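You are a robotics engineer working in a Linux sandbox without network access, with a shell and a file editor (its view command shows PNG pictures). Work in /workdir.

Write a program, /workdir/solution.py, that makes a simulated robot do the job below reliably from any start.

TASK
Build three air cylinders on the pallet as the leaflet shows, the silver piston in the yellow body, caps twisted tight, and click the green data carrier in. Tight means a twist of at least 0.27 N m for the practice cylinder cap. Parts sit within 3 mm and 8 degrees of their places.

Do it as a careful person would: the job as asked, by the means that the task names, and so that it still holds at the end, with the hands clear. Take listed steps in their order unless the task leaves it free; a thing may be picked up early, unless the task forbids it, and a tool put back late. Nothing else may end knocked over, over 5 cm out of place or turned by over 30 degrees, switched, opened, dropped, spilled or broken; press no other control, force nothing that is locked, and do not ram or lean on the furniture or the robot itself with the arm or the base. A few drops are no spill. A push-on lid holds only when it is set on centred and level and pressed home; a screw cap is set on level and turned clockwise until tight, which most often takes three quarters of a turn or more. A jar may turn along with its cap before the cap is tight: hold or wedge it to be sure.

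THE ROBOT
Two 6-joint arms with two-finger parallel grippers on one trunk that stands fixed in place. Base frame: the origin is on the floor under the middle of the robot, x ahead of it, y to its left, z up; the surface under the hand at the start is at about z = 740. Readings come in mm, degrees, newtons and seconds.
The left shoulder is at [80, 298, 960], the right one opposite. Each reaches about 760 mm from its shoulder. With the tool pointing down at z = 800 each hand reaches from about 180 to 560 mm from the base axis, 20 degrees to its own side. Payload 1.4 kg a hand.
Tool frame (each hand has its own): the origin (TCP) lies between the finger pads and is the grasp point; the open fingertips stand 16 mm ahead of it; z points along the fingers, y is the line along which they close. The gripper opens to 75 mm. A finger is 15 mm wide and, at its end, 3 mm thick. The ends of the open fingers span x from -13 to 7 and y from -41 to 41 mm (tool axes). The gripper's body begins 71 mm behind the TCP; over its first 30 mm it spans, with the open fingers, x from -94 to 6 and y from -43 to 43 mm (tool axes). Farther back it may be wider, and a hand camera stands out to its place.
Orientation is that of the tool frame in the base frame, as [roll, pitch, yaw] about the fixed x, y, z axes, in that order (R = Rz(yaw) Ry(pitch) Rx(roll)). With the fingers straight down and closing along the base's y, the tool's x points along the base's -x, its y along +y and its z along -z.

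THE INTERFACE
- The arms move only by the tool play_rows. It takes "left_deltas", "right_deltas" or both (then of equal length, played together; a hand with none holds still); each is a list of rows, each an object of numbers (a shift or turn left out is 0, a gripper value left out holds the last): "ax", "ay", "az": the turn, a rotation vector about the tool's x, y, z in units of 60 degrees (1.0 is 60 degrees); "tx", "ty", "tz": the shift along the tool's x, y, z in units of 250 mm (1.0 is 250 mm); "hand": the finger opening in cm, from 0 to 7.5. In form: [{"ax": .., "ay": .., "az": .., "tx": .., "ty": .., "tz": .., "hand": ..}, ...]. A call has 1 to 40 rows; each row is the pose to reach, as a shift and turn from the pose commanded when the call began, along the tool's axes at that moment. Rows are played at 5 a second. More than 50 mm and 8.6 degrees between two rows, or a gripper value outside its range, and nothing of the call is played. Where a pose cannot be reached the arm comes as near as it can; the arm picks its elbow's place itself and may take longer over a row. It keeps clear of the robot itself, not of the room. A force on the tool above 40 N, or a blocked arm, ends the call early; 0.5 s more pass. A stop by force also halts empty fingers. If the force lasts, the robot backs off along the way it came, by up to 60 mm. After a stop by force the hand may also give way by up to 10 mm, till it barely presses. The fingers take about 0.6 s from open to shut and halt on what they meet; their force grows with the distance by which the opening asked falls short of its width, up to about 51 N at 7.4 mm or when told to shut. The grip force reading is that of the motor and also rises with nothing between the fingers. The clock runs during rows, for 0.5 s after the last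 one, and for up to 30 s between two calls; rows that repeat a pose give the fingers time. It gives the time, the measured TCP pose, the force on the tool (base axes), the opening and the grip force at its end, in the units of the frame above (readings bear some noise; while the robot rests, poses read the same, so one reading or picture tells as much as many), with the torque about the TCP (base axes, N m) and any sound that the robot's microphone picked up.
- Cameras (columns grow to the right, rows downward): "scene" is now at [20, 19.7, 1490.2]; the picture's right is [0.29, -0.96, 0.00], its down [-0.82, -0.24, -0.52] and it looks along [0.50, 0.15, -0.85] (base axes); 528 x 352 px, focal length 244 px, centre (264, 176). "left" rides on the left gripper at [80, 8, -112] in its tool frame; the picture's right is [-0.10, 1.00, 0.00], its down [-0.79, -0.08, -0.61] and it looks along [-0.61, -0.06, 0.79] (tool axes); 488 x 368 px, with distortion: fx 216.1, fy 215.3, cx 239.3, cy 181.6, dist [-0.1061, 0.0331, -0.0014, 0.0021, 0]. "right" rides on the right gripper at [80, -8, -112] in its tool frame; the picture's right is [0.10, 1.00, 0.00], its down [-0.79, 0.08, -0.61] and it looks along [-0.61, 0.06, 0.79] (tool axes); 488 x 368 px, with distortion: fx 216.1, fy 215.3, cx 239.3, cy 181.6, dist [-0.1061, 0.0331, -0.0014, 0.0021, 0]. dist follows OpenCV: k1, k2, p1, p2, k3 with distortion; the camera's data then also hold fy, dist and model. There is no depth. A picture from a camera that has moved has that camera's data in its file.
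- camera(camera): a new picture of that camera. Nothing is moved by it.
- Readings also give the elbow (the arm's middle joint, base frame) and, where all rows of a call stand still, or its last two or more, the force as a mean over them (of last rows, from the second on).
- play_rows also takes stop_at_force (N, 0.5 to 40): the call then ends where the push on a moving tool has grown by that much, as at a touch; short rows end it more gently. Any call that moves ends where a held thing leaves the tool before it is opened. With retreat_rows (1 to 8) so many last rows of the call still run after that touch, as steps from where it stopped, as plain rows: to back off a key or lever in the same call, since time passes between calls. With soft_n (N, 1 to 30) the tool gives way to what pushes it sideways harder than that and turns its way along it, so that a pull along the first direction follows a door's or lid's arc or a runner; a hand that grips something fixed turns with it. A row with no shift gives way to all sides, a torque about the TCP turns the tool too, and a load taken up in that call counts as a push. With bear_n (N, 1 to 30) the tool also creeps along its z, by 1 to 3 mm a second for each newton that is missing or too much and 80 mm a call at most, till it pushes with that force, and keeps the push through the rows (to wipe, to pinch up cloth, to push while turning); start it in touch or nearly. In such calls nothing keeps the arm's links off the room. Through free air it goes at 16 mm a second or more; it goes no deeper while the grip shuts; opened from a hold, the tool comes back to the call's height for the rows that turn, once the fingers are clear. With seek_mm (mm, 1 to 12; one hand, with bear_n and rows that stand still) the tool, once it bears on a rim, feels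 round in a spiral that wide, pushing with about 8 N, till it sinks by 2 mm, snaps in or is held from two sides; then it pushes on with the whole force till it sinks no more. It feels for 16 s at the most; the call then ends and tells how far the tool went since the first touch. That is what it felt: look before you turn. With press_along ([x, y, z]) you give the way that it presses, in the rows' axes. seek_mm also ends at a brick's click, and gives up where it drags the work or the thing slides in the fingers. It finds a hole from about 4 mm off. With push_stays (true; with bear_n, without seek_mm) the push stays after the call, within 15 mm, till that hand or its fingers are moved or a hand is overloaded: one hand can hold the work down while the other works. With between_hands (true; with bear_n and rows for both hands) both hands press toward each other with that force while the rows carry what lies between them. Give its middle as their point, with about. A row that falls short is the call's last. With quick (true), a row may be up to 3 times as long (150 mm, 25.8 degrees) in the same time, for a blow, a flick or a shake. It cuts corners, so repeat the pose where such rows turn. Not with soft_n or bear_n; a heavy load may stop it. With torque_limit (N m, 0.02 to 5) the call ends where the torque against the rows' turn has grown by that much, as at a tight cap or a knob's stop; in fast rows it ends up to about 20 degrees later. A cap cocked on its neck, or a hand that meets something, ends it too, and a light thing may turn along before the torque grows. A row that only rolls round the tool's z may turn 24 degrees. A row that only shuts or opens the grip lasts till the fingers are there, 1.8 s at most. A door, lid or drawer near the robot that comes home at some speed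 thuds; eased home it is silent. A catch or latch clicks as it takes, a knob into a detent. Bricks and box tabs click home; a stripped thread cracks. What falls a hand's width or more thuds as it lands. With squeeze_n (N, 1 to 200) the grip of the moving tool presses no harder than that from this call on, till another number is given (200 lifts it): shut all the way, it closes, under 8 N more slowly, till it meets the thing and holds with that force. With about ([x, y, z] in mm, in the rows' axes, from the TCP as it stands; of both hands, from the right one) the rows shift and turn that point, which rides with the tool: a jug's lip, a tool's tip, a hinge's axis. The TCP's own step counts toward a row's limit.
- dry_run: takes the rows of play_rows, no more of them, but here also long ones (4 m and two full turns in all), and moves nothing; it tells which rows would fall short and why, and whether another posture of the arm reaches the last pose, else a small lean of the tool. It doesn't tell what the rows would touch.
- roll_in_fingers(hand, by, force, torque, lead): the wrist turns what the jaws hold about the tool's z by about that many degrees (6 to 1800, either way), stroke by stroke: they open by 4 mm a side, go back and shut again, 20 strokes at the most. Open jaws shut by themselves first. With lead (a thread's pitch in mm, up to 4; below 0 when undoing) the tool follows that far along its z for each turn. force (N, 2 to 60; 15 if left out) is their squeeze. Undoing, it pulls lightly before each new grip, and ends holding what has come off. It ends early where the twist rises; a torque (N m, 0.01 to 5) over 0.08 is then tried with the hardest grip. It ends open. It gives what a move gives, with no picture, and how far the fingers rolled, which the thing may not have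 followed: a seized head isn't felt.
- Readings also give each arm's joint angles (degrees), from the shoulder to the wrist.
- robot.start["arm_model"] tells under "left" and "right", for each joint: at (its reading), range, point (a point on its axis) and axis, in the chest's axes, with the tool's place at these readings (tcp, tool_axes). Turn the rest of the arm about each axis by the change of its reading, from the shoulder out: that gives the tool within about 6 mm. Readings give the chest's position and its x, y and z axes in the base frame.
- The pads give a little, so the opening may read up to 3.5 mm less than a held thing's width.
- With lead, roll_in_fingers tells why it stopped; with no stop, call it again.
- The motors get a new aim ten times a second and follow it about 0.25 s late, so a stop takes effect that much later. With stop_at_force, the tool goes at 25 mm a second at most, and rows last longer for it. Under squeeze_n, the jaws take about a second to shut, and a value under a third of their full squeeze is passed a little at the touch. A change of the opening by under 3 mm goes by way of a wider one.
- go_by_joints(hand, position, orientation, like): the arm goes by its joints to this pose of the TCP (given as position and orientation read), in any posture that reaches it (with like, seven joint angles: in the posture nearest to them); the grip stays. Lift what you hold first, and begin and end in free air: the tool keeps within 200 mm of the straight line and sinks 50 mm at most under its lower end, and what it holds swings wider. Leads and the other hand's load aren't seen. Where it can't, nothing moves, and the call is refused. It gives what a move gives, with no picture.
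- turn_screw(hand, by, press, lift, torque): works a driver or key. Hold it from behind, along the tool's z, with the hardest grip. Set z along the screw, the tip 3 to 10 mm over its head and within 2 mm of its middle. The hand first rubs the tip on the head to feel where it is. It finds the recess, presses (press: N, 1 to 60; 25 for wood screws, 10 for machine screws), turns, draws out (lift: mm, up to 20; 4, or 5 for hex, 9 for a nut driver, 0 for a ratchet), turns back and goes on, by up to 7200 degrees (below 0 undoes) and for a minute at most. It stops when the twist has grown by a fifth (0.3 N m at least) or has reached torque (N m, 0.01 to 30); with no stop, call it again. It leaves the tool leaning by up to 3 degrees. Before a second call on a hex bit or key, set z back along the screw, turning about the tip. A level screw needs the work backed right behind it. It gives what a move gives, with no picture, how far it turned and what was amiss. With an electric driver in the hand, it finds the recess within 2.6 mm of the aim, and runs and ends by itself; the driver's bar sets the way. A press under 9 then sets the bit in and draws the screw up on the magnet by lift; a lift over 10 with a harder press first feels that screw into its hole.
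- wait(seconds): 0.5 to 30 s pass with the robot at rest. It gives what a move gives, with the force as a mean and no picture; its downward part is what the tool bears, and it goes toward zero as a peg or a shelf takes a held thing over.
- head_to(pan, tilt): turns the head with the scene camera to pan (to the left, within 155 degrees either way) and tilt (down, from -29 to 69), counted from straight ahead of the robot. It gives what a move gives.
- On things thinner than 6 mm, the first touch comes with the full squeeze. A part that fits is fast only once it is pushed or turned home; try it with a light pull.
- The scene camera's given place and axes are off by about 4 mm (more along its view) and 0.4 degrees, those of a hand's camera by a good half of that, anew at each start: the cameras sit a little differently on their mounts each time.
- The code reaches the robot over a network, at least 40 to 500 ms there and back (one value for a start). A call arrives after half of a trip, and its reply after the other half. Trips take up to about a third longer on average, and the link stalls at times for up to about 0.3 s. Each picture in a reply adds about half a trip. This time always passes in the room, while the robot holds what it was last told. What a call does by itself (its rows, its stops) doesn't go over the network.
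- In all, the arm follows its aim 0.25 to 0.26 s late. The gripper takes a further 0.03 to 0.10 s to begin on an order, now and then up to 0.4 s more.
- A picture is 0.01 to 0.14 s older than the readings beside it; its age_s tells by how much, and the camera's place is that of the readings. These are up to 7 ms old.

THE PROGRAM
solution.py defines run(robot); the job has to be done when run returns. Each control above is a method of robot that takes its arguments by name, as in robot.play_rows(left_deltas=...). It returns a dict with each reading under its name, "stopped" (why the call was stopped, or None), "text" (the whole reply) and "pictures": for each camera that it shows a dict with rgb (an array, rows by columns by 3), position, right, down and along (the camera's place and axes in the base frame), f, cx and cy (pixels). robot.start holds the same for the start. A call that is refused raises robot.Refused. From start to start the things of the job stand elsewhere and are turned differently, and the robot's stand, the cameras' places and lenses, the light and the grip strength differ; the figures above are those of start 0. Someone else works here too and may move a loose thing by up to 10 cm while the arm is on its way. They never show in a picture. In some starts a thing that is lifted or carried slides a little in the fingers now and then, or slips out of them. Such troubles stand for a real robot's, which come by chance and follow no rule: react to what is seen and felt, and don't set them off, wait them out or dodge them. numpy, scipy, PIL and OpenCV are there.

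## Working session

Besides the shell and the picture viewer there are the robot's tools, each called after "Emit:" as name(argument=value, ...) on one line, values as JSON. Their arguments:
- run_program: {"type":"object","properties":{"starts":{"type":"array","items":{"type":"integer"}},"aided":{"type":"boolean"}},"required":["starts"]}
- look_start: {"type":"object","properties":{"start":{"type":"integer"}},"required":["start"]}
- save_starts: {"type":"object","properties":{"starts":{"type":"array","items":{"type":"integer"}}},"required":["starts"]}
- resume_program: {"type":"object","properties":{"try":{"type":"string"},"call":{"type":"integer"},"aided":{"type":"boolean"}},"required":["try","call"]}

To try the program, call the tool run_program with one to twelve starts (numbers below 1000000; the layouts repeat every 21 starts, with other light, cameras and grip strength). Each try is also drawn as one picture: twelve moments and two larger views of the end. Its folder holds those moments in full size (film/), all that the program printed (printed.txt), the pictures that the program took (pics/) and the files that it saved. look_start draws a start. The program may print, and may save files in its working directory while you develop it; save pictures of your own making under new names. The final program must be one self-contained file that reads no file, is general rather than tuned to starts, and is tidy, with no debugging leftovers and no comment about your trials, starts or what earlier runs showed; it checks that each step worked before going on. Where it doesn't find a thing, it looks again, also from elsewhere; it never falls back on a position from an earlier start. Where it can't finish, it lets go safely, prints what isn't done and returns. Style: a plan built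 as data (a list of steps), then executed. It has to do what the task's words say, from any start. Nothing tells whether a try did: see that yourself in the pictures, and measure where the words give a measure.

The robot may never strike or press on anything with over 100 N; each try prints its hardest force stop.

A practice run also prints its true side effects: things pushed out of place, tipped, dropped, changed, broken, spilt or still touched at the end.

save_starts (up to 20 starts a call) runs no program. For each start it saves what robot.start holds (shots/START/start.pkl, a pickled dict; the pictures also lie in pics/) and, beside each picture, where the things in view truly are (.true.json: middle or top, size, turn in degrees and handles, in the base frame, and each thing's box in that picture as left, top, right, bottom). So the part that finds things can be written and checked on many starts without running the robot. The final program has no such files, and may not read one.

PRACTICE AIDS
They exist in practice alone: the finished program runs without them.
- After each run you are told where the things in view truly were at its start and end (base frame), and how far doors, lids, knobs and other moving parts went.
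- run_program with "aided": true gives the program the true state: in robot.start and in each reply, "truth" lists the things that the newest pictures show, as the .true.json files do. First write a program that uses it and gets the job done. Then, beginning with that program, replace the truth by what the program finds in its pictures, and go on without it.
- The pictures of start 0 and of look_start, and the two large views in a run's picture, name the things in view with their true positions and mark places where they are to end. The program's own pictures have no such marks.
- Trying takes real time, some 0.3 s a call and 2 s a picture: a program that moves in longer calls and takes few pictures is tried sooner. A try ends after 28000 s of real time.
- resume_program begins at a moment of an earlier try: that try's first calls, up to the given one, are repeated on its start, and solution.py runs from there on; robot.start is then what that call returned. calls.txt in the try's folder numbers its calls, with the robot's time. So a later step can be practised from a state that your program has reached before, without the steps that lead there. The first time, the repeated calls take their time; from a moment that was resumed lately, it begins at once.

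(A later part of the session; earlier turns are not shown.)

```bash
cd /workdir; wc -l src/*.py dev/*.py tools/*.py; cat src/a_base.py src/b_arm.py
```

```text
   124 src/a_base.py
   289 src/b_arm.py
   230 src/c_view.py
   267 src/d_things.py
   128 src/e_find.py
   224 src/f_world.py
   147 src/g_ways.py
   283 src/h_skills.py
   229 src/i_job.py
    73 dev/aid.py
    36 dev/e1.py
    35 dev/e10.py
    26 dev/e11.py
    38 dev/e12.py
    38 dev/e13.py
    60 dev/e14.py
    37 dev/e15.py
    13 dev/e16.py
    16 dev/e2.py
    25 dev/e3.py
    35 dev/e4.py
    42 dev/e5.py
    21 dev/e6.py
    11 dev/e7.py
    14 dev/e8.py
    19 dev/e9.py
    15 dev/exp1.py
    19 dev/log.py
     1 dev/short.py
    67 dev/trace.py
    84 tools/ba.py
    30 tools/base.py
     6 tools/build.py
    20 tools/cam.py
    25 tools/drift.py
     8 tools/ed.py
    37 tools/edge.py
    52 tools/gather.py
    20 tools/jl.py
    38 tools/kin.py
    11 tools/lay.py
    17 tools/lay2.py
    67 tools/off.py
    14 tools/plot.py
     7 tools/ps.py
    56 tools/rep.py
    44 tools/rp.py
    14 tools/sheet.py
  3112 total
"""Builds three air cylinders on the pallet and clicks the data carrier in.

Lengths are in mm and angles in radians unless a name says otherwise. One Gaussian belief holds
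the errors of both arms and of the cameras together with the pose of every thing; each picture
sharpens it by fitting the things' edges. The job itself is the list PLAN at the end of the file.
"""
from dataclasses import dataclass, field, replace

import cv2
import numpy as np
from scipy.spatial.transform import Rotation

DEG = np.pi / 180
UP = np.array([0.0, 0.0, 1.0])
TABLE = 740.0


class Trouble(Exception):
    """A step did not work out."""


# ---------------------------------------------------------------- geometry

def rot(vector):
    return Rotation.from_rotvec(vector).as_matrix()


def turn_of(matrix):
    return Rotation.from_matrix(matrix).as_rotvec()


def norm(v):
    return np.sqrt(np.einsum("...i,...i", v, v))


def unit(v):
    v = np.asarray(v, float)
    return v / (norm(v)[..., None] + 1e-12)


def wrap(angle):
    return (angle + np.pi) % (2 * np.pi) - np.pi


def lean_of(axis):
    """The angle between an axis and the vertical."""
    return np.arccos(np.clip(axis[2], -1, 1))


def turn_between(a, b):
    """The shortest rotation that takes direction a to direction b."""
    cross = np.cross(a, b)
    return rot(unit(cross) * np.arctan2(norm(cross), a @ b))


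def tool_axes(yaw, tilt):
    """Fingers down and closing across the heading yaw; tilt swings their tips along it."""
    return rot(UP * yaw) @ rot([0, -tilt, 0]) @ np.diag([-1.0, 1.0, -1.0])


def carried(twists, arm):
    """Twists (6 x n: shift, turn) taken about a point that lies arm away."""
    return np.vstack([twists[:3] + np.cross(twists[3:].T, arm).T, twists[3:]])


def turned(axes, twists):
    return np.vstack([axes @ twists[:3], axes @ twists[3:]])


class Belief:
    """A Gaussian over named blocks of unknowns."""

    def __init__(self):
        self.mean, self.cov, self.place = np.zeros(0), np.zeros((0, 0)), {}

    def __getitem__(self, key):
        return self.mean[self.place[key]]

    def put(self, key, mean, sigma):
        """Starts a block afresh; sigma is a list of deviations or a covariance."""
        if key not in self.place:
            self.place[key] = slice(len(self.mean), len(self.mean) + len(mean))
            self.mean, self.cov = np.pad(self.mean, (0, len(mean))), np.pad(self.cov, (0, len(mean)))
        self.fade(key, 0.0, sigma)
        self.mean[self.place[key]] = mean

    def fade(self, key, keep, sigma):
        """Lets a block forget: keep is the share of it that stays."""
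        at = self.place[key]
        self.mean[at] *= keep
        self.cov[at] *= keep
        self.cov[:, at] *= keep
        self.loosen(key, sigma, 1 - keep ** 2)

    def loosen(self, key, sigma, share=1.0):
        at, sigma = self.place[key], np.asarray(sigma, float)
        self.cov[at, at] += share * (sigma if sigma.ndim == 2 else np.diag(sigma ** 2))

    def derive(self, key, mean, slopes):
        """Makes a block a linear function of what is believed now."""
        at, cross = self.place[key], slopes @ self.cov
        own = cross @ slopes.T
        self.cov[at], self.cov[:, at] = cross, cross.T
        self.cov[at, at] = own
        self.mean[at] = mean

    def slopes(self, parts):
        """One matrix over all unknowns from the matrices of single blocks."""
        matrix = np.zeros((len(next(iter(parts.values()))), len(self.mean)))
        for key, part in parts.items():
            matrix[:, self.place[key]] += part
        return matrix

    def spread(self, slopes):
        return slopes @ self.cov @ slopes.T

    def learn(self, slopes, miss, noise):
        """Takes in that slopes @ (truth - mean) was measured as miss, with covariance noise."""
        gain = self.cov @ slopes.T @ np.linalg.inv(self.spread(slopes) + noise)
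        self.mean += gain @ miss
        self.cov -= gain @ slopes @ self.cov
        self.cov = (self.cov + self.cov.T) / 2


# ---------------------------------------------------------------- the arms

JOINTS = [0, 1, 3, 4, 5, 6]
MIDDLE = np.array([0, 40, 80, 60, 90, 0]) * DEG
FRICTION = np.array([[0.40, 1.55, 0.60, 1.15, 1.0, 0.85], [0.40, 1.85, 1.20, 1.15, 1.0, 0.85]]) * DEG
STIFFNESS = np.array([80, 80, 80, 10, 10, 10]) * 1000.0
PLAY = 0.12 * DEG
LEAD = 9 * DEG
FINE, RUN_UP = [1, 3, 4], np.array([0, 0.8, 0, 1.5, 1.5, 0]) * DEG
WIND_UP = np.array([4, 12, 6, 4, 4, 6])
# How the true joint angles differ from their readings: offset, scale, sag and wind-up.
JOINT_ERROR = np.array([[0, 0, 0, 0, 0, 0], [0, 0, 0, 0, 0, 0], [0, 0, 0, 0.4, 0.2, 0],
                        [-0.14, -0.04, -0.02, -0.03, -0.11, -0.06]])
JOINT_DOUBT = np.array([[1.5, 1.2, 1.5, 1.8, 1.8, 2.0], [1.4, 1.2, 0.8, 0.7, 0.6, 0.3], [0, 0.1, 0.1, 0.4, 0.3, 0],
                        [0.03] * 6])
# Errors of the build: the mounting's shift and lean, link lengths, skew of the axes.
BUILD_DOUBT = np.r_[6, 6, 3, 0.9 * DEG, 0.9 * DEG, [2.5] * 3, [1.5] * 3, [0.2 * DEG] * 10]
WOBBLE = np.r_[np.array([0.05, 0.06, 0.08, 0.08, 0.08, 0.08]) * DEG, 0.6, 0.6, 0.6]
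MOUNT_DOUBT = np.r_[2.3, 2.0, 2.3, [0.25 * DEG] * 3]


class Arm:
    """One arm: its kinematics, what is believed of its errors, and moves that allow for friction."""

    def __init__(self, robot, belief, name):
        self.robot, self.belief, self.name = robot, belief, name
        self.side = 1 if name == "left" else -1
        model, chest = robot.start["arm_model"][name], np.array(robot.start["chest position"])
        self.zero = np.array(model["at"])[JOINTS] * DEG
        self.limits = np.array(model["range"])[JOINTS] * DEG
        self.points, self.axes = np.array(model["point"])[JOINTS] + chest, unit(np.array(model["axis"])[JOINTS])
        self.tool = np.array(model["tcp"]) + chest, rot(turn_of(np.array(model["tool_axes"]).T))
        belief.put((name, "joints"), JOINT_ERROR.ravel(), JOINT_DOUBT.ravel())
        for key, doubt in (("build", BUILD_DOUBT), ("wobble", WOBBLE), ("mount", MOUNT_DOUBT)):
            belief.put((name, key), 0 * doubt, doubt)
        self.q, self.slack, self.lag = self.zero, np.zeros(6), FRICTION.copy()
        self.overrun, self.reading, self.partner = np.full(6, 0.12 * DEG), None, None
        self.take(robot.start)
        self.aim, self.held, self.adrift, self.parked = self.q, None, False, False
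        place, axes = self.chain(self.q)[:2]
        eye, sight = camera_pose(robot.start["pictures"][name])
        self.mount = axes.T @ (eye - place), axes.T @ sight

    # -- kinematics

    def chain(self, q):
        """The tool's place and axes, and each joint's point and axis, at joint angles q."""
        turns = rot(self.axes * (q - self.zero)[:, None])
        axes, shift, points, directions = np.eye(3), np.zeros(3), [], []
        for point, axis, turn in zip(self.points, self.axes, turns):
            points.append(axes @ point + shift)
            directions.append(axes @ axis)
            axes, shift = axes @ turn, shift + axes @ (point - turn @ point)
        return axes @ self.tool[0] + shift, axes @ self.tool[1], np.array(points), np.array(directions)

    def jacobian(self, q):
        place, axes, points, directions = self.chain(q)
        return place, axes, np.vstack([np.cross(directions, place - points).T, directions.T])

    def solve(self, place, axes, seed=None):
        """Joint angles for a pose of the model's tool, and whether they reach it."""
        q = self.facing(place) if seed is None else seed
        weight = np.r_[1, 1, 1, 200, 200, 200]
        for _ in range(14):
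            at, now, slopes = self.jacobian(q)
            miss, slopes = np.r_[place - at, turn_of(axes @ now.T)] * weight, slopes * weight[:, None]
            if norm(miss) < 0.02:
                break
            step = np.linalg.solve(slopes.T @ slopes + 9 * np.eye(6), slopes.T @ miss)
            q = np.clip(q + step * min(1, 0.4 / abs(step).max()), *self.limits.T)
        return q, norm(miss) < 0.5

    def heading(self, place):
        """The direction from the shoulder to a place."""
        return np.arctan2(*(place[:2] - self.points[0, :2])[::-1])

    def strain(self, q):
        """How awkward readings are: 0 with a well bent elbow, endless near the ends of the joints' ranges."""
        if q[2] < 34 * DEG or (abs(q[:, None] - self.limits) < 5 * DEG).any():
            return np.inf
        return max(62 * DEG - q[2], 0) / (8 * DEG)

    def facing(self, place):
        return MIDDLE + np.r_[self.heading(place) * self.axes[0, 2], np.zeros(5)]

    def true_pose(self, q=None, with_slopes=False):
        """Where the tool is believed truly to be at readings q, and how that hangs on the belief."""
        here = q is None
        q = self.q if here else q
        place, _, points, directions = self.chain(q)
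        masses = [1.2, 0.9, 0.4, 0.4, 0.8]
        centres = [points[1:3].mean(0), points[2:4].mean(0), points[3], points[4], 0.6 * points[5] + 0.4 * place]
        borne = np.array([[1, 1, 1, 1, 1]] * 2 + [[0, 1, 1, 1, 1], [0, 0, 0, 1, 1]] + [[0, 0, 0, 0, 1]] * 2) * masses
        weight = (np.cross(borne @ centres - borne.sum(1)[:, None] * points, -9.81e-3 * UP) * directions).sum(1)
        causes = np.array([np.ones(6), q - MIDDLE, weight, here * np.clip((self.aim - q) / DEG, -WIND_UP, WIND_UP)]) * DEG
        wobble, joints = self.belief[self.name, "wobble"], self.belief[self.name, "joints"].reshape(4, 6)
        error = (causes * joints).sum(0) + wobble[:6]
        error[0] -= PLAY * self.slack[0]
        place, axes, points, directions = self.chain(q + error)
        shifts = np.vstack([np.eye(3), unit(np.diff(points, axis=0)[1:4]), directions[4],
                            np.cross(directions[4], directions[3]), np.cross(directions[4], directions[5])])
        across = unit(np.cross(directions[1:], np.diff(points, axis=0)))
        skews = np.vstack([np.eye(3)[:2], across, np.cross(across, directions[1:])])
        pivots = np.vstack([points[[0, 0]], points[1:], points[1:]])
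        shifts, skews = np.hstack([shifts, 0 * shifts]), np.hstack([np.cross(skews, place - pivots), skews])
        build = np.vstack([shifts[:3], skews[:2], shifts[3:], skews[2:]]).T
        twist = build @ self.belief[self.name, "build"]
        pose = place + twist[:3] + wobble[6:], rot(twist[3:]) @ axes
        if not with_slopes:
            return pose
        moves = np.vstack([np.cross(directions, place - points).T, directions.T])
        return pose + (self.belief.slopes({(self.name, "joints"): np.hstack([moves * cause for cause in causes]),
                                           (self.name, "build"): build,
                                           (self.name, "wobble"): np.hstack([moves, np.eye(6, 3)])}),)

    def joints_for(self, place, axes, seed=None):
        """The readings at which the tool truly has this pose, and whether the arm reaches it."""
        q = self.solve(place, axes, seed)[0] if seed is None else seed
        for _ in range(3):
            (true_place, true_axes), (model_place, model_axes) = self.true_pose(q), self.chain(q)[:2]
            q, reached = self.solve(place - true_place + model_place, axes @ true_axes.T @ model_axes, q)
        return q, reached

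    # -- readings

    def moved_to(self, q):
        step = q - self.q
        self.slack = np.clip(self.slack + step / PLAY, -1, 1)
        self.belief.fade((self.name, "wobble"), np.exp(-np.sqrt(norm(step) / 2)), WOBBLE)
        self.q = q

    def take(self, reply):
        reading = [list(reply[self.name + key]) for key in ("_position", "_orientation", "_joint angles")]
        if reading != self.reading:
            axes = Rotation.from_euler("xyz", reading[1], degrees=True).as_matrix()
            self.moved_to(self.solve(np.array(reading[0]), axes, np.array(reading[2])[JOINTS] * DEG)[0])
        self.reading, self.width = reading, reply[self.name + "_gripper_width"]
        self.moment = np.array(reply[self.name + "_moment"])

    def call(self, control, **arguments):
        try:
            reply = getattr(self.robot, control)(**arguments)
        except self.robot.Refused as refusal:
            raise Trouble(f"the {self.name} arm refuses: {refusal}") from refusal
        self.take(reply)
        self.partner.take(reply)
        return reply

    def take_camera(self, picture):
        """Follows an arm that has crept on between its last reading and a picture."""
        (eye, sight), (place, axes) = camera_pose(picture), self.chain(self.q)[:2]
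        if norm(place + axes @ self.mount[0] - eye) > 0.7:
            axes = sight @ self.mount[1].T
            self.moved_to(self.solve(eye - axes @ self.mount[0], axes, self.q)[0])

    # -- moving

    def rows(self, aims):
        """The commanded joint angles aims with their poses, filled in so that no step is too long."""
        poses = [self.chain(self.aim)[:2] + (self.aim,)]
        for aim in aims:
            count, longest = 0, 1.0
            while longest >= 1:
                count = int(count * longest) + 1
                steps = [self.chain(q)[:2] + (q,) for q in np.linspace(poses[-1][2], aim, count + 1)]
                longest = max(max(norm(b[0] - a[0]) / 48, norm(turn_of(b[1] @ a[1].T)) / (8.3 * DEG))
                              for a, b in zip(steps, steps[1:]))
            poses += steps[1:]
        return poses[1:]

    def play(self, aims, opening=None, **options):
        """Commands a series of joint angles."""
        poses = self.rows([np.clip(aim, *self.limits.T) for aim in aims])
        self.parked = False
        for first in range(0, len(poses), 40):
            origin, frame = self.chain(self.aim)[:2]
            rows = [dict(zip(("tx", "ty", "tz", "ax", "ay", "az"),
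                             np.r_[frame.T @ (place - origin) / 250, turn_of(frame.T @ axes) / (60 * DEG)].tolist()))
                    for place, axes, _ in poses[first:first + 40]]
            if opening is not None:
                rows = [dict(row, hand=float(opening) / 10) for row in rows]
            reply = self.call("play_rows", **{self.name + "_deltas": rows}, **options)
            self.aim = poses[first:first + 40][-1][2]
            if reply["stopped"]:
                self.aim, self.adrift = self.q, True
                raise Trouble(f"the {self.name} arm {reply['stopped']}")
        return reply

    def pulling(self, direction):
        """How far the command must lead each joint to move it in the given direction, or to rest it."""
        return (self.lag[0] - self.lag[1]) / 2 + direction * self.lag.mean(0)

    def follow(self, path, opening=None, load=None, extra=0.0, **options):
        """Moves through a series of readings, leading each joint by its friction (and by extra) and pressing
        with load, a force and a torque. Moves through free air teach the friction."""
        turning, way, aims = self.q, np.zeros(6), []
        for last, q in zip([self.q] + path, path):
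            before, way = way, np.where(abs(q - last) > 1e-5, np.sign(q - last), way)
            turning = np.where(way == before, turning, last)
            bearing = 0 if load is None else load @ self.jacobian(q)[2] / STIFFNESS
            aims.append(q + self.pulling(way) + way * extra + bearing)
        reply = self.play(aims + aims[-1:], opening, **options)
        if load is None:
            moved = way * (self.q - turning) > 0.1 * DEG
            for row, sign in enumerate((1, -1)):
                seen = np.clip(sign * (self.aim - self.q), FRICTION[row] * 0.3, FRICTION[row] * 1.7 + 0.2 * DEG)
                self.lag[row] += 0.25 * (moved & (way == sign)) * (seen - self.lag[row])
        return reply

    def line(self, place, axes, step=30.0):
        """Readings along the straight way from the tool's true pose to another."""
        origin, frame = self.true_pose(self.q)
        turn = turn_of(axes @ frame.T)
        count = int(max(norm(place - origin) / step, norm(turn) / (6 * DEG))) + 1
        path = [self.q]
        for share in np.arange(1, count + 1) / count:
            path.append(self.joints_for(origin + (place - origin) * share, rot(turn * share) @ frame, path[-1])[0])
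        return path[1:]

    def go(self, place, axes, opening=None, step=30.0):
        return self.follow(self.line(place, axes, step), opening)

    def swing(self, goal, opening=None):
        """Goes to readings by the joints, but does not let the tool sag on the way."""
        heights, path = (self.chain(self.q)[0][2], self.chain(goal)[0][2]), []
        for share in np.linspace(0, 1, int(abs(goal - self.q).max() / (15 * DEG)) + 2)[1:-1]:
            q = self.q + (goal - self.q) * share
            place, axes = self.chain(q)[:2]
            path.append(self.solve(np.r_[place[:2], max(place[2], np.interp(share, (0, 1), heights))], axes, q)[0])
        return self.follow(path + [goal], opening)

    def shift(self, by, step=10.0):
        place, axes = self.true_pose(self.q)
        return self.go(place + by, axes, step=step)

    def slopes_at(self, point):
        """How a point of the tool shifts with each joint."""
        _, axes, slopes = self.jacobian(self.q)
        return carried(slopes, axes @ point)[:3]

    def at(self, point):
        place, axes = self.true_pose(self.q)
        return place + axes @ point

    def press(self, point, force):
        """Bears down with a point of the tool."""
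        rise = self.slopes_at(point)[2]
        lead = np.clip(self.pulling(np.sign(-rise)) * (abs(rise) > 30) - force * rise / STIFFNESS, -LEAD, LEAD)
        return self.play([self.q + lead] * 3)

    def dip(self, point):
        """The step of the shoulder alone that lowers a point of the tool by 1 mm, and the point's shift."""
        slope = self.slopes_at(point)[:, 1]
        return -np.eye(6)[1] / slope[2], -slope / slope[2]

    def sink(self, point, depth, pace=3.0, **options):
        """Lowers a point of the tool by a short way, slowly, along the shoulder's arc."""
        step, count = self.dip(point)[0] * depth, int(abs(depth) / pace) + 1
        return self.follow([self.q + step * share for share in np.arange(1, count + 1) / count], **options)

    def nudge(self, step, way):
        """Moves joints by small steps. They stick and slip, so each takes a run-up and arrives going its way."""
        goal, way = self.q + step, way * (step != 0)
        rest, lead = goal + self.pulling(0), way * FRICTION.mean(0)
        self.play([rest - lead - way * RUN_UP] + [rest + lead - way * self.overrun] * 2)
        self.overrun = np.clip(self.overrun + 0.4 * way * (self.q - goal), -0.6 * DEG, 0.8 * DEG)

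    def trim(self, point, target, above=0.0, across=0.5, height=1.5):
        """Brings a point of the tool to where sinking by above takes it to a target close by, with the shoulder
        and the wrist. Returns how far it would then miss the target sideways."""
        for attempt in range(13):
            slopes, step = self.slopes_at(point), -above * self.dip(point)[0]
            step[FINE] += np.linalg.solve(slopes[:, FINE], target - self.at(point))
            misses = abs(step) * norm(slopes.T)
            off = misses > np.where(np.arange(6) == 1, height, across) * (1 + attempt / 12)
            if attempt == 12 or not off.any():
                return norm(misses[3:])
            self.nudge(step * off, np.where(slopes[2] > 40, -1, 1))

    def jump(self, q):
        """Goes by the joints, which also makes the command known."""
        place, axes = self.chain(q)[:2]
        angles = Rotation.from_matrix(axes).as_euler("xyz", degrees=True)
        self.call("go_by_joints", hand=self.name, position=place.tolist(), orientation=angles.tolist())
        self.aim, self.adrift = q, False

    def grip(self, opening, squeeze=200):
        """Sets the fingers and gives them time."""
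        return self.play([self.aim] * 2, opening, squeeze_n=squeeze)
```

```bash
cd /workdir; cat src/i_job.py; cat dev/short.py
```

```text
# ---------------------------------------------------------------- the job

STATIONS = {"red": -74.0, "yellow": 0.0, "white": 74.0}
# For what goes into a body: the height of its seat, of the rim over that, and how deep it is led in.
INSIDE = {"black piston": (4, 23, 7), "silver piston": (4, 23, 7), "spring": (8, 23, 11), "cap": (23, 7, 4)}
TIGHT_READING = 0.58
FREE_TURN = 50 * DEG
# The helping hand comes from a little below the cylinder's foot, which keeps its fingers out of the other's way.
HELPER_TILT = 110 * DEG


@dataclass
class Tightening:
    """How far the tightening of a cap has got: which arm turns it, the tilt at which that arm carries the
    cylinder, the height at which its fingertips take the cap, and how far the cap has turned freely."""
    arm: Arm = None
    tilt: float = 0.0
    height: float = 31.5
    free: float = 0.0
    done: bool = False


class Job:
    """The steps that a plan is made of. Each checks its own result and raises Trouble if that is wrong."""

    def __init__(self, robot):
        self.world = World(robot)
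        self.hands = Hands(self.world)
        self.bodies, self.tightenings = {}, {station: Tightening() for station in STATIONS}

    def pocket(self, station):
        return Seat(self.world.pallet, np.array([STATIONS[station], 14, 22]), 6, 7)

    def bring(self, name, seat):
        """Gets a part into a hand that reaches its seat, by way of the table if need be, and leads it in."""
        hands = self.hands
        for _ in range(4):
            part = next((arm.held for arm in self.world.arms if arm.held), None) or hands.fetch(name, seat)
            tilt = upright_tilt(part.local_pose()[1][:, 2])
            way = part.name == name and -20 * DEG < tilt < 52 * DEG and hands.planner.putting(part.holder, part, tilt, seat)
            if way:
                hands.lead_in(part, seat, way)
                return part
            hands.set_aside(part)
        raise Trouble(f"the {name} does not get within reach of its seat")

    def insert(self, name, seat):
        part = self.bring(name, seat)
        arm = part.holder
        self.hands.let_go(arm)
        self.hands.check_seated(arm, part, seat)
        return part

    def look_around(self):
        self.hands.survey()
        if not self.world.pallet.known:
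            self.hands.find_pallet()

    def set_body(self, station):
        seat = self.pocket(station)
        self.bodies[station] = self.insert(f"{station} body", seat)
        self.bodies[station].seat = seat.spot

    def put_inside(self, name, station):
        body, (height, rim, depth) = self.bodies[station], INSIDE[name]
        self.hands.forget(self.insert(name, Seat(body, height * UP, rim, depth)))
        if name == "cap":
            body.name = f"{station} cylinder"

    def click_carrier(self):
        seat = Seat(self.world.pallet, np.array([0, -38, 22]), 6, 2.5)
        carrier = self.bring("carrier", seat)
        arm = carrier.holder
        arm.grip(0, FIRM)
        for force in (5, 9, 13, 17, 21):
            if "snap" in str(arm.press(carrier.local_pose()[0], force).get("heard")):
                break
        else:
            raise Trouble("the carrier does not click")
        self.hands.let_go(arm)
        self.hands.check_seated(arm, carrier, seat)
        carrier.seat = seat.spot

    # -- tightening takes both hands, since a body turns in its pocket before its cap is tight

    @staticmethod
    def meeting(arm):
        """Where an arm offers a cylinder to the other hand: its foot, its lean and the two hands' yaws."""
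        helper, place = arm.partner, np.array([370, 60 * arm.side, 880.0])
        own, others = (unit((place - one.points[0]) * [1, 1, 0]) for one in (arm, helper))
        lean = turn_between(UP, unit(UP + 0.67 * others - 0.19 * own))
        return place, lean, helper.heading(place) - 90 * DEG * arm.side, helper.heading(place)

    def sight_between_hands(self, arm, cylinder):
        """Looks at the cylinder that the other hand holds."""
        self.world.belief.loosen(cylinder, [0.7] * 3 + [0.5 * DEG] * 3)
        self.hands.see(arm, cylinder)

    def hand_over(self, arm, cylinder):
        """The other hand takes hold of a cylinder's body from the side, and this one lets go."""
        hands, helper = self.hands, arm.partner
        place, lean, yaw, helper_yaw = self.meeting(arm)
        origin, axes = hands.over(cylinder, np.zeros(3), yaw)
        hands.travel(arm, place + lean @ origin, lean @ axes)
        self.world.look(arm)

        def beside(back):
            foot, frame = cylinder.pose()
            tool = turn_between(lean[:, 2], frame[:, 2]) @ lean @ tool_axes(helper_yaw, HELPER_TILT)
            return foot + 10 * frame[:, 2] + (6 - back) * tool[:, 2] - tool @ TIP, tool
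        helper.swing(helper.joints_for(*beside(70))[0], 75)
        for back in (35, 0):
            hands.see(helper, cylinder)
            helper.go(*beside(back), step=8)
        self.world.track(self.world.look(helper), cylinder)
        origin, tool = beside(0)
        helper.trim(TIP, origin + tool @ TIP, 0, 1.5, 2.5)
        hands.close_on(helper, cylinder, FIRM)
        self.release_above(arm, cylinder, 28)

    @staticmethod
    def release_above(arm, cylinder, rise):
        arm.follow([arm.q])
        arm.grip(62)
        arm.shift(cylinder.pose()[1][:, 2] * rise)

    def from_above(self, arm, cylinder, height, yaw, tilt):
        """Puts the open fingers round the cylinder that the other hand holds, with their tips at a height on it."""
        def tool():
            lean = self.meeting(arm)[1]
            return turn_between(lean[:, 2], cylinder.pose()[1][:, 2]) @ lean @ tool_axes(yaw, tilt)

        def tip_at(level):
            return tip_for(replace(cylinder.shape, hold=level), np.zeros(3), np.eye(3), cylinder.pose()[1].T @ tool()) \
                @ cylinder.pose()[1].T + cylinder.pose()[0]
        arm.go(tip_at(46) - tool() @ TIP, tool(), 62)
        self.sight_between_hands(arm, cylinder)
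        arm.go(tip_at(height) - tool() @ TIP, tool(), step=5)
        for _ in range(3):
            self.sight_between_hands(arm, cylinder)
            before = arm.q
            arm.trim(TIP, tip_at(height), 0, 1.5, 0.7 if height > 25 else 2)
            if arm.q is before:
                break

    def twist(self, arm, cylinder):
        """Turns the gripped cap clockwise. Returns how far it went freely, and whether it then stopped hard."""
        (place, axes), (origin, tool), free, angle = cylinder.pose(), arm.true_pose(arm.q), 0.0, 0.0
        for goal in np.r_[15, 35, 55:125:8] * DEG:
            path = [arm.q]
            for angle in np.linspace(angle, goal, int((goal - angle) / (8.1 * DEG)) + 2)[1:]:
                turn = rot(-axes[:, 2] * angle)
                path.append(arm.joints_for(place + turn @ (origin - place), turn @ tool, path[-1])[0])
            arm.follow(path[1:], load=np.r_[-3 * axes[:, 2], 0, 0, 0])
            torque = arm.moment @ axes[:, 2]
            self.trace.append((round(angle / DEG), round(torque, 2), arm.width))
            if arm.width < 42:
                break
            if torque > TIGHT_READING:
                return free, True
            free = angle if torque < 0.35 else free
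        return free, False

    def turn_cap(self, cylinder, state):
        """Turns the cap till it stops. A stop with no free turn before it means that the fingers have the body too."""
        arm = state.arm
        for _ in range(5):
            self.from_above(arm, cylinder, state.height, self.meeting(arm)[2] + 55 * DEG, 0)
            arm.grip(39, FIRM)
            self.trace = []
            free, hard = self.twist(arm, cylinder) if arm.width > 44 else (0.0, False)
            state.free += free
            state.done = hard and state.free >= FREE_TURN
            self.release_above(arm, cylinder, 15)
            if state.done:
                return
            state.height += 0.8 if hard else -0.7
        raise Trouble("the cap does not come tight")

    def tighten(self, station):
        hands, cylinder, seat, state = self.hands, self.bodies[station], self.pocket(station), self.tightenings[station]
        if cylinder.holder is None and not state.done:
            way = hands.planner.toward(cylinder, seat)
            hands.hover(cylinder, way)
            if not self.world.track(self.world.look(way.arm), cylinder):
                hands.find_pallet()
                raise Trouble("the cylinder is not where it was")
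            hands.take(cylinder, way, FIRM)
            state.arm, state.tilt = way.arm, way.tilt
        arm, helper = state.arm, state.arm.partner
        if not state.done:
            if cylinder.holder is arm:
                self.hand_over(arm, cylinder)
            self.turn_cap(cylinder, state)
        if cylinder.holder is helper:
            self.from_above(arm, cylinder, cylinder.shape.hold, self.meeting(arm)[2], state.tilt)
            hands.close_on(arm, cylinder, FIRM)
            helper.grip(75)
            helper.shift(-helper.true_pose()[1][:, 2] * 65, step=15)
        self.insert(cylinder.name, seat).seat = seat.spot


PLAN = [
    ("look_around",),
    ("set_body", "red"), ("set_body", "yellow"), ("set_body", "white"),
    ("put_inside", "black piston", "red"), ("put_inside", "silver piston", "yellow"), ("put_inside", "black piston", "white"),
    ("put_inside", "spring", "red"), ("put_inside", "spring", "yellow"), ("put_inside", "spring", "white"),
    ("put_inside", "cap", "red"), ("put_inside", "cap", "yellow"), ("put_inside", "cap", "white"),
    ("tighten", "red"), ("tighten", "yellow"), ("tighten", "white"),
    ("click_carrier",),
]


def run(robot):
    job = Job(robot)
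    for action, *details in PLAN:
        for _ in range(4):
            try:
                getattr(job, action)(*details)
                break
            except Trouble as trouble:
                print(action, *details, "-", trouble)
                job.hands.recover()
        else:
            return
    for arm in job.world.arms:
        job.hands.park(arm)
PLAN=[("look_around",),("set_body","red"),("put_inside","cap","red"),("tighten","red"),("click_carrier",)]
```

```bash
cd /workdir; cat src/h_skills.py
```

```text
# ---------------------------------------------------------------- looking about, taking and putting

CLEAR = TABLE + 68
CRUISE = TABLE + 90
GENTLE, FIRM = 30, 200
# Radius, height and tilt of the poses from which a hand surveys the table.
LOOKOUTS = (350, 915, -12 * DEG), (510, 880, 18 * DEG)


class Hands:
    """What the two hands can do with single parts."""

    def __init__(self, world):
        self.world, self.planner = world, Planner(world)

    # -- getting about

    @staticmethod
    def lowest(arm, place, axes):
        """The height of the lowest point of a hand and its load at a pose."""
        points = hand_points(arm.width)[0]
        if arm.held:
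            foot, frame, _ = arm.held.local_pose()
            points = np.vstack([points, arm.held.shape.hull @ frame.T + foot])
        return place[2] + (points @ axes[2]).min()

    def raised(self, arm, place, axes, level):
        """A place that lies higher, and a little nearer to the shoulder, if the hand is under a level there."""
        rise = max(level - self.lowest(arm, place, axes), 0)
        return place + rise * UP - 0.3 * rise * unit((place - arm.points[0]) * [1, 1, 0])

    def rise(self, arm):
        place, axes = arm.true_pose(arm.q)
        if self.lowest(arm, place, axes) < CLEAR - 5:
            arm.shift((CLEAR - self.lowest(arm, place, axes)) * UP)
            place, axes = arm.true_pose(arm.q)
        if self.lowest(arm, place, axes) < CRUISE - 10:
            arm.go(self.raised(arm, place, axes, CRUISE), axes)

    def park(self, arm):
        if not arm.parked:
            self.rise(arm)
            arm.swing(arm.solve(np.array([230, 480 * arm.side, 960.0]), tool_axes(40 * DEG * arm.side, 0))[0])
            arm.parked = True

    def travel(self, arm, place, axes, opening=None):
        """Takes a hand over everything to a pose in the clear; the other hand makes way."""
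        self.park(arm.partner)
        here, frame = arm.true_pose(arm.q)
        if norm(here - place) > 40 or norm(turn_of(axes @ frame.T)) > 35 * DEG or self.lowest(arm, here, frame) < CLEAR - 8:
            self.rise(arm)
            arm.swing(arm.joints_for(self.raised(arm, place, axes, CRUISE), axes)[0], opening)
        arm.go(place, axes, opening)

    def recover(self):
        """After a trouble: gets the hands clear, and finds out whether they still hold their parts."""
        for arm in sorted(self.world.arms, key=lambda arm: arm.held is not None):
            try:
                if arm.held and arm.width < 4:
                    self.forget(arm.held)
                if not arm.held and not arm.parked:
                    arm.grip(min(arm.width + 14, 75))
                    arm.shift(-35 * arm.true_pose()[1][:, 2])
                self.rise(arm)
                if arm.adrift:
                    arm.jump(arm.q + arm.pulling(0))
            except Trouble as trouble:
                print("While getting clear,", trouble)

    @staticmethod
    def forget(part):
        part.hand_to(None)
        part.known = False

    # -- looking

    def search(self, found, near=None):
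        """Looks over the table, beginning near a place, until something is found."""
        lookouts = []
        for arm in self.world.arms:
            for (radius, height, tilt), sense in zip(LOOKOUTS, (1, -1)):
                for heading in np.array([35, 12, -12, -35]) * DEG * sense * arm.side:
                    out = np.array([np.cos(heading), np.sin(heading), 0])
                    place = arm.points[0] * [1, 1, 0] + radius * out + height * UP
                    lookouts.append((arm, place, tool_axes(heading, tilt), place + 70 * out))
        if near is not None:
            lookouts.sort(key=lambda lookout: norm((lookout[3] - near)[:2]) + 60 * lookout[0].parked)
        for arm, place, axes, _ in lookouts:
            if found():
                break
            self.travel(arm, place, axes, None if arm.held else 75)
            self.world.observe(self.world.look(arm))
        return found()

    def survey(self):
        """Looks at the whole table, with the head and then with the hands."""
        for arm in self.world.arms:
            self.park(arm)
        self.world.robot.head_to(pan=8, tilt=60)
        view = View(self.world.robot.camera(camera="scene")["pictures"]["scene"], self.world.belief)
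        self.world.observe(view)
        self.search(lambda: False)

    def see(self, arm, thing):
        """Takes a picture in which a thing has to show where it is believed."""
        if not self.world.track(self.world.look(arm), thing):
            raise Trouble(f"the {thing.name} is not where it was")

    def find_pallet(self):
        pallet = self.world.pallet
        near, pallet.known = pallet.pose()[0] if pallet.known else None, False
        if not self.search(lambda: pallet.known, near):
            self.survey()
        if not pallet.known:
            raise Trouble("the pallet is nowhere to be seen")

    def find(self, name, near):
        """The likeliest loose part of a kind. Springs and silver pistons look alike from afar."""
        world = self.world
        if not self.search(lambda: any(part.sightings > 0.6 or part.handled for part in world.loose(name)), near):
            if name in GREY_PARTS and not world.loose(name):
                doubtful = [part for part in world.loose(*GREY_PARTS) if not part.handled]
                if doubtful:
                    part = max(doubtful, key=lambda part: part.shine if name == GREY_PARTS[1] else -part.shine)
                    part.name, part.shine = name, 0.0
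        if not world.loose(name):
            raise Trouble(f"no {name} is to be seen")
        return world.loose(name)[0]

    # -- taking

    def hover(self, part, way):
        tip = tip_for(part.shape, *part.pose(), way.axes)
        place = tip - way.axes @ TIP + 40 * UP
        self.travel(way.arm, place + max(CLEAR - self.lowest(way.arm, place, way.axes), 0) * UP, way.axes, 75)

    def fetch(self, name, seat):
        """Finds a part, makes sure of it from close by, and takes it."""
        world, near = self.world, None
        for _ in range(10):
            part = self.find(name, near)
            way, near = self.planner.toward(part, seat), part.middle()
            self.hover(part, way)
            view = world.look(way.arm)
            if part not in world.observe(view) and not (part.handled and part.known and world.track(view, part)):
                part.known = False
            elif part.name == name and norm(part.middle() - near) < 15:
                better = self.planner.toward(part, seat)
                if better.arm is way.arm:
                    world.track(view, part)
                    self.hover(part, better)
                    self.take(part, better)
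                    return part
        raise Trouble(f"no {name} could be taken")

    def come_down(self, arm, part, tool, tip_at, opening):
        """Brings the open fingers down round a part, till their tips are at tip_at()."""
        def overlap():
            place, axes = part.pose()
            return place[2] + (part.shape.hull @ axes[2]).max() - tip_at()[2]
        arm.go(tip_at() + (overlap() + 9) * UP - tool @ TIP, tool, opening, step=15)
        self.see(arm, part)
        aside = tool[:, 1] * (tool[:, 1] @ arm.dip(TIP)[1]) * overlap() / 2
        arm.trim(TIP, tip_at() + aside, overlap() + 7, 1.5, 4)
        arm.sink(TIP, (arm.at(TIP) - tip_at())[2])
        self.world.track(self.world.look(arm), part)
        arm.trim(TIP, tip_at(), 0, 1.2, 1.2)

    def close_on(self, arm, part, squeeze):
        """Grips a part, which comes to sit midway between the fingers."""
        arm.grip(0, squeeze)
        if not part.shape.width - 3.5 < arm.width < part.shape.width + 3:
            if part.name in GREY_PARTS and 5 < arm.width < 22:
                part.shine, part.name = (-99, GREY_PARTS[0]) if arm.width > 14 else (99, GREY_PARTS[1])
            raise Trouble(f"the fingers shut to {arm.width:.0f} mm, which is not the part's width")
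        part.hand_to(arm)
        foot, axes, slopes = part.local_pose()
        middle, belief = axes[:, 2] * (part.shape.hold + 4), self.world.belief
        belief.loosen(part, [0.5, 2, 0.3, 2 * DEG, 1 * DEG, 3 * DEG * (not stands(part.pose()[1]))])
        belief.learn(np.vstack([carried(slopes, middle)[1], np.cross(axes[:, 2], [0, 1, 0]) @ slopes[3:]]),
                     -np.array([foot[1] + middle[1], axes[1, 2]]), np.diag([0.2, 0.5 * DEG]) ** 2)

    def take(self, part, way, squeeze=GENTLE):
        arm = way.arm
        self.come_down(arm, part, way.axes, lambda: tip_for(part.shape, *part.pose(), way.axes), opening_for(part))
        self.close_on(arm, part, squeeze)
        arm.shift(max(CLEAR - self.lowest(arm, *arm.true_pose()), 30) * UP)
        self.world.look(arm)

    # -- putting

    def let_go(self, arm):
        part = arm.held
        arm.follow([arm.q])
        part.hand_to(None)
        arm.grip(min(arm.width + 13, 75))
        arm.shift(max(CLEAR - self.lowest(arm, *arm.true_pose()), 25) * UP)

    def set_aside(self, part):
        """Sets a held part on a free spot: upright if the hand can tilt so far, else lying along the arm."""
        arm, (foot, axes, _) = part.holder, part.local_pose()
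        if part.name == "spring" and abs(upright_tilt(-axes[:, 2])) < abs(upright_tilt(axes[:, 2])):
            foot, axes = foot + axes[:, 2] * part.shape.top, axes @ np.diag([1.0, -1, -1])
            part.put(foot, axes, [0.5, 0.2, 0.5, 0.01, 0.03, 0.01])
        tilt = upright_tilt(axes[:, 2])
        upright = self.planner.rights(part, axes[:, 2]) or "cylinder" in part.name
        tilt = np.clip(tilt if upright else tilt - np.sign(tilt) * 90 * DEG, *TILT_RANGE)
        spot, way = self.planner.setting_down(arm, part, tilt)
        hull = (part.shape.hull @ axes.T + foot) @ way.axes.T
        place = spot - np.r_[hull.mean(0)[:2], hull[:, 2].min()]
        self.travel(arm, place + (CLEAR - TABLE) * UP, way.axes)
        self.world.observe(self.world.look(arm))
        if min(thing.gap(spot + 3 * UP) for thing in self.planner.obstacles(part)) < part.shape.radius + 8:
            raise Trouble("the spot is not free any more")
        arm.go(place + 8 * UP, way.axes, step=12)
        self.world.look(arm)
        arm.sink(foot, self.lowest_of(part) - TABLE + 2.5, load=np.zeros(6))
        middle, axis = part.middle(), UP if upright else part.pose()[1][:, 2]
        self.let_go(arm)
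        place = middle - axis * part.shape.top / 2
        part.put(np.r_[place[:2], TABLE] if upright else place, turn_between(UP, axis), [3, 3, 0.1, 0, 0, 0])
        part.coils, part.sightings = 0.0, 2.0

    @staticmethod
    def lowest_of(part):
        place, axes = part.pose()
        return place[2] + (part.shape.hull @ axes[2]).min()

    @staticmethod
    def over(part, target, yaw):
        """The tool's pose at which a held part stands upright with its foot at a target."""
        foot, axes, _ = part.local_pose()
        tool = tool_axes(yaw, 0)
        tool = turn_between(tool @ axes[:, 2], UP) @ tool
        return target - tool @ foot, tool

    def lead_in(self, part, seat, way):
        """Brings a held part over its seat and lowers its foot into the opening, or on to its rim."""
        arm, world = way.arm, self.world
        for _ in range(3):
            target = seat.place(seat.rim + 40)
            self.travel(arm, *self.over(part, target, way.yaw))
            view = world.look(arm)
            if not world.track(view, seat.host):
                self.find_pallet()
            elif norm((seat.place() - target)[:2]) < 12:
                break
            way = self.planner.putting(arm, part, way.tilt, seat)
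            if way is None:
                raise Trouble("the seat is out of this hand's reach")
        arm.go(*self.over(part, seat.place(seat.rim + 8), way.yaw), step=10)
        for attempt in range(4):
            self.see(arm, seat.host)
            before = arm.q
            miss = arm.trim(part.local_pose()[0], seat.place(seat.rim), 5, 0.4 + 0.15 * attempt, 2.2)
            if arm.q is before:
                break
        if miss > 1.5:
            raise Trouble(f"the {part.name} does not come over its seat")
        arm.sink(part.local_pose()[0], part.pose()[0][2] - seat.place(seat.rim - seat.depth)[2], load=np.zeros(6))

    def check_seated(self, arm, part, seat):
        """Looks whether a part that was let go of sits right. If not, it counts as loose again."""
        def supposing(place, sigma):
            part.put(place, np.eye(3), sigma)
            return match(view, part, world.things)

        view, world = self.world.look(arm), self.world
        world.track(view, seat.host)
        low = supposing(seat.place(), [0.6, 0.6, 0.4, 0.7 * DEG, 0.7 * DEG, 0])
        high = supposing(seat.place(0.7 * seat.rim), [2, 2, 0.25 * seat.rim + 1, 5 * DEG, 5 * DEG, 0])
        self.note = [None if f is None else (round(float(f.quality), 2), int(f.count), round(f.surprise)) for f in (low, high)]
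        if high and high.quality > 0.55 and (low is None or low.surprise > 20 or high.evidence > 1.15 * low.evidence):
            adopt(view, part, high)
            place, axes = part.pose()
            self.note.append((place - seat.place(), lean_of(axes[:, 2]) / DEG))
            if (place - seat.place())[2] > 2 or lean_of(axes[:, 2]) > 4 * DEG:
                part.sightings = 2.0
                raise Trouble(f"the {part.name} rests on the rim")
        part.put(seat.place(), np.eye(3), [0.6, 0.6, 0.2, 0, 0, 0])
        world.track(view, part)
```

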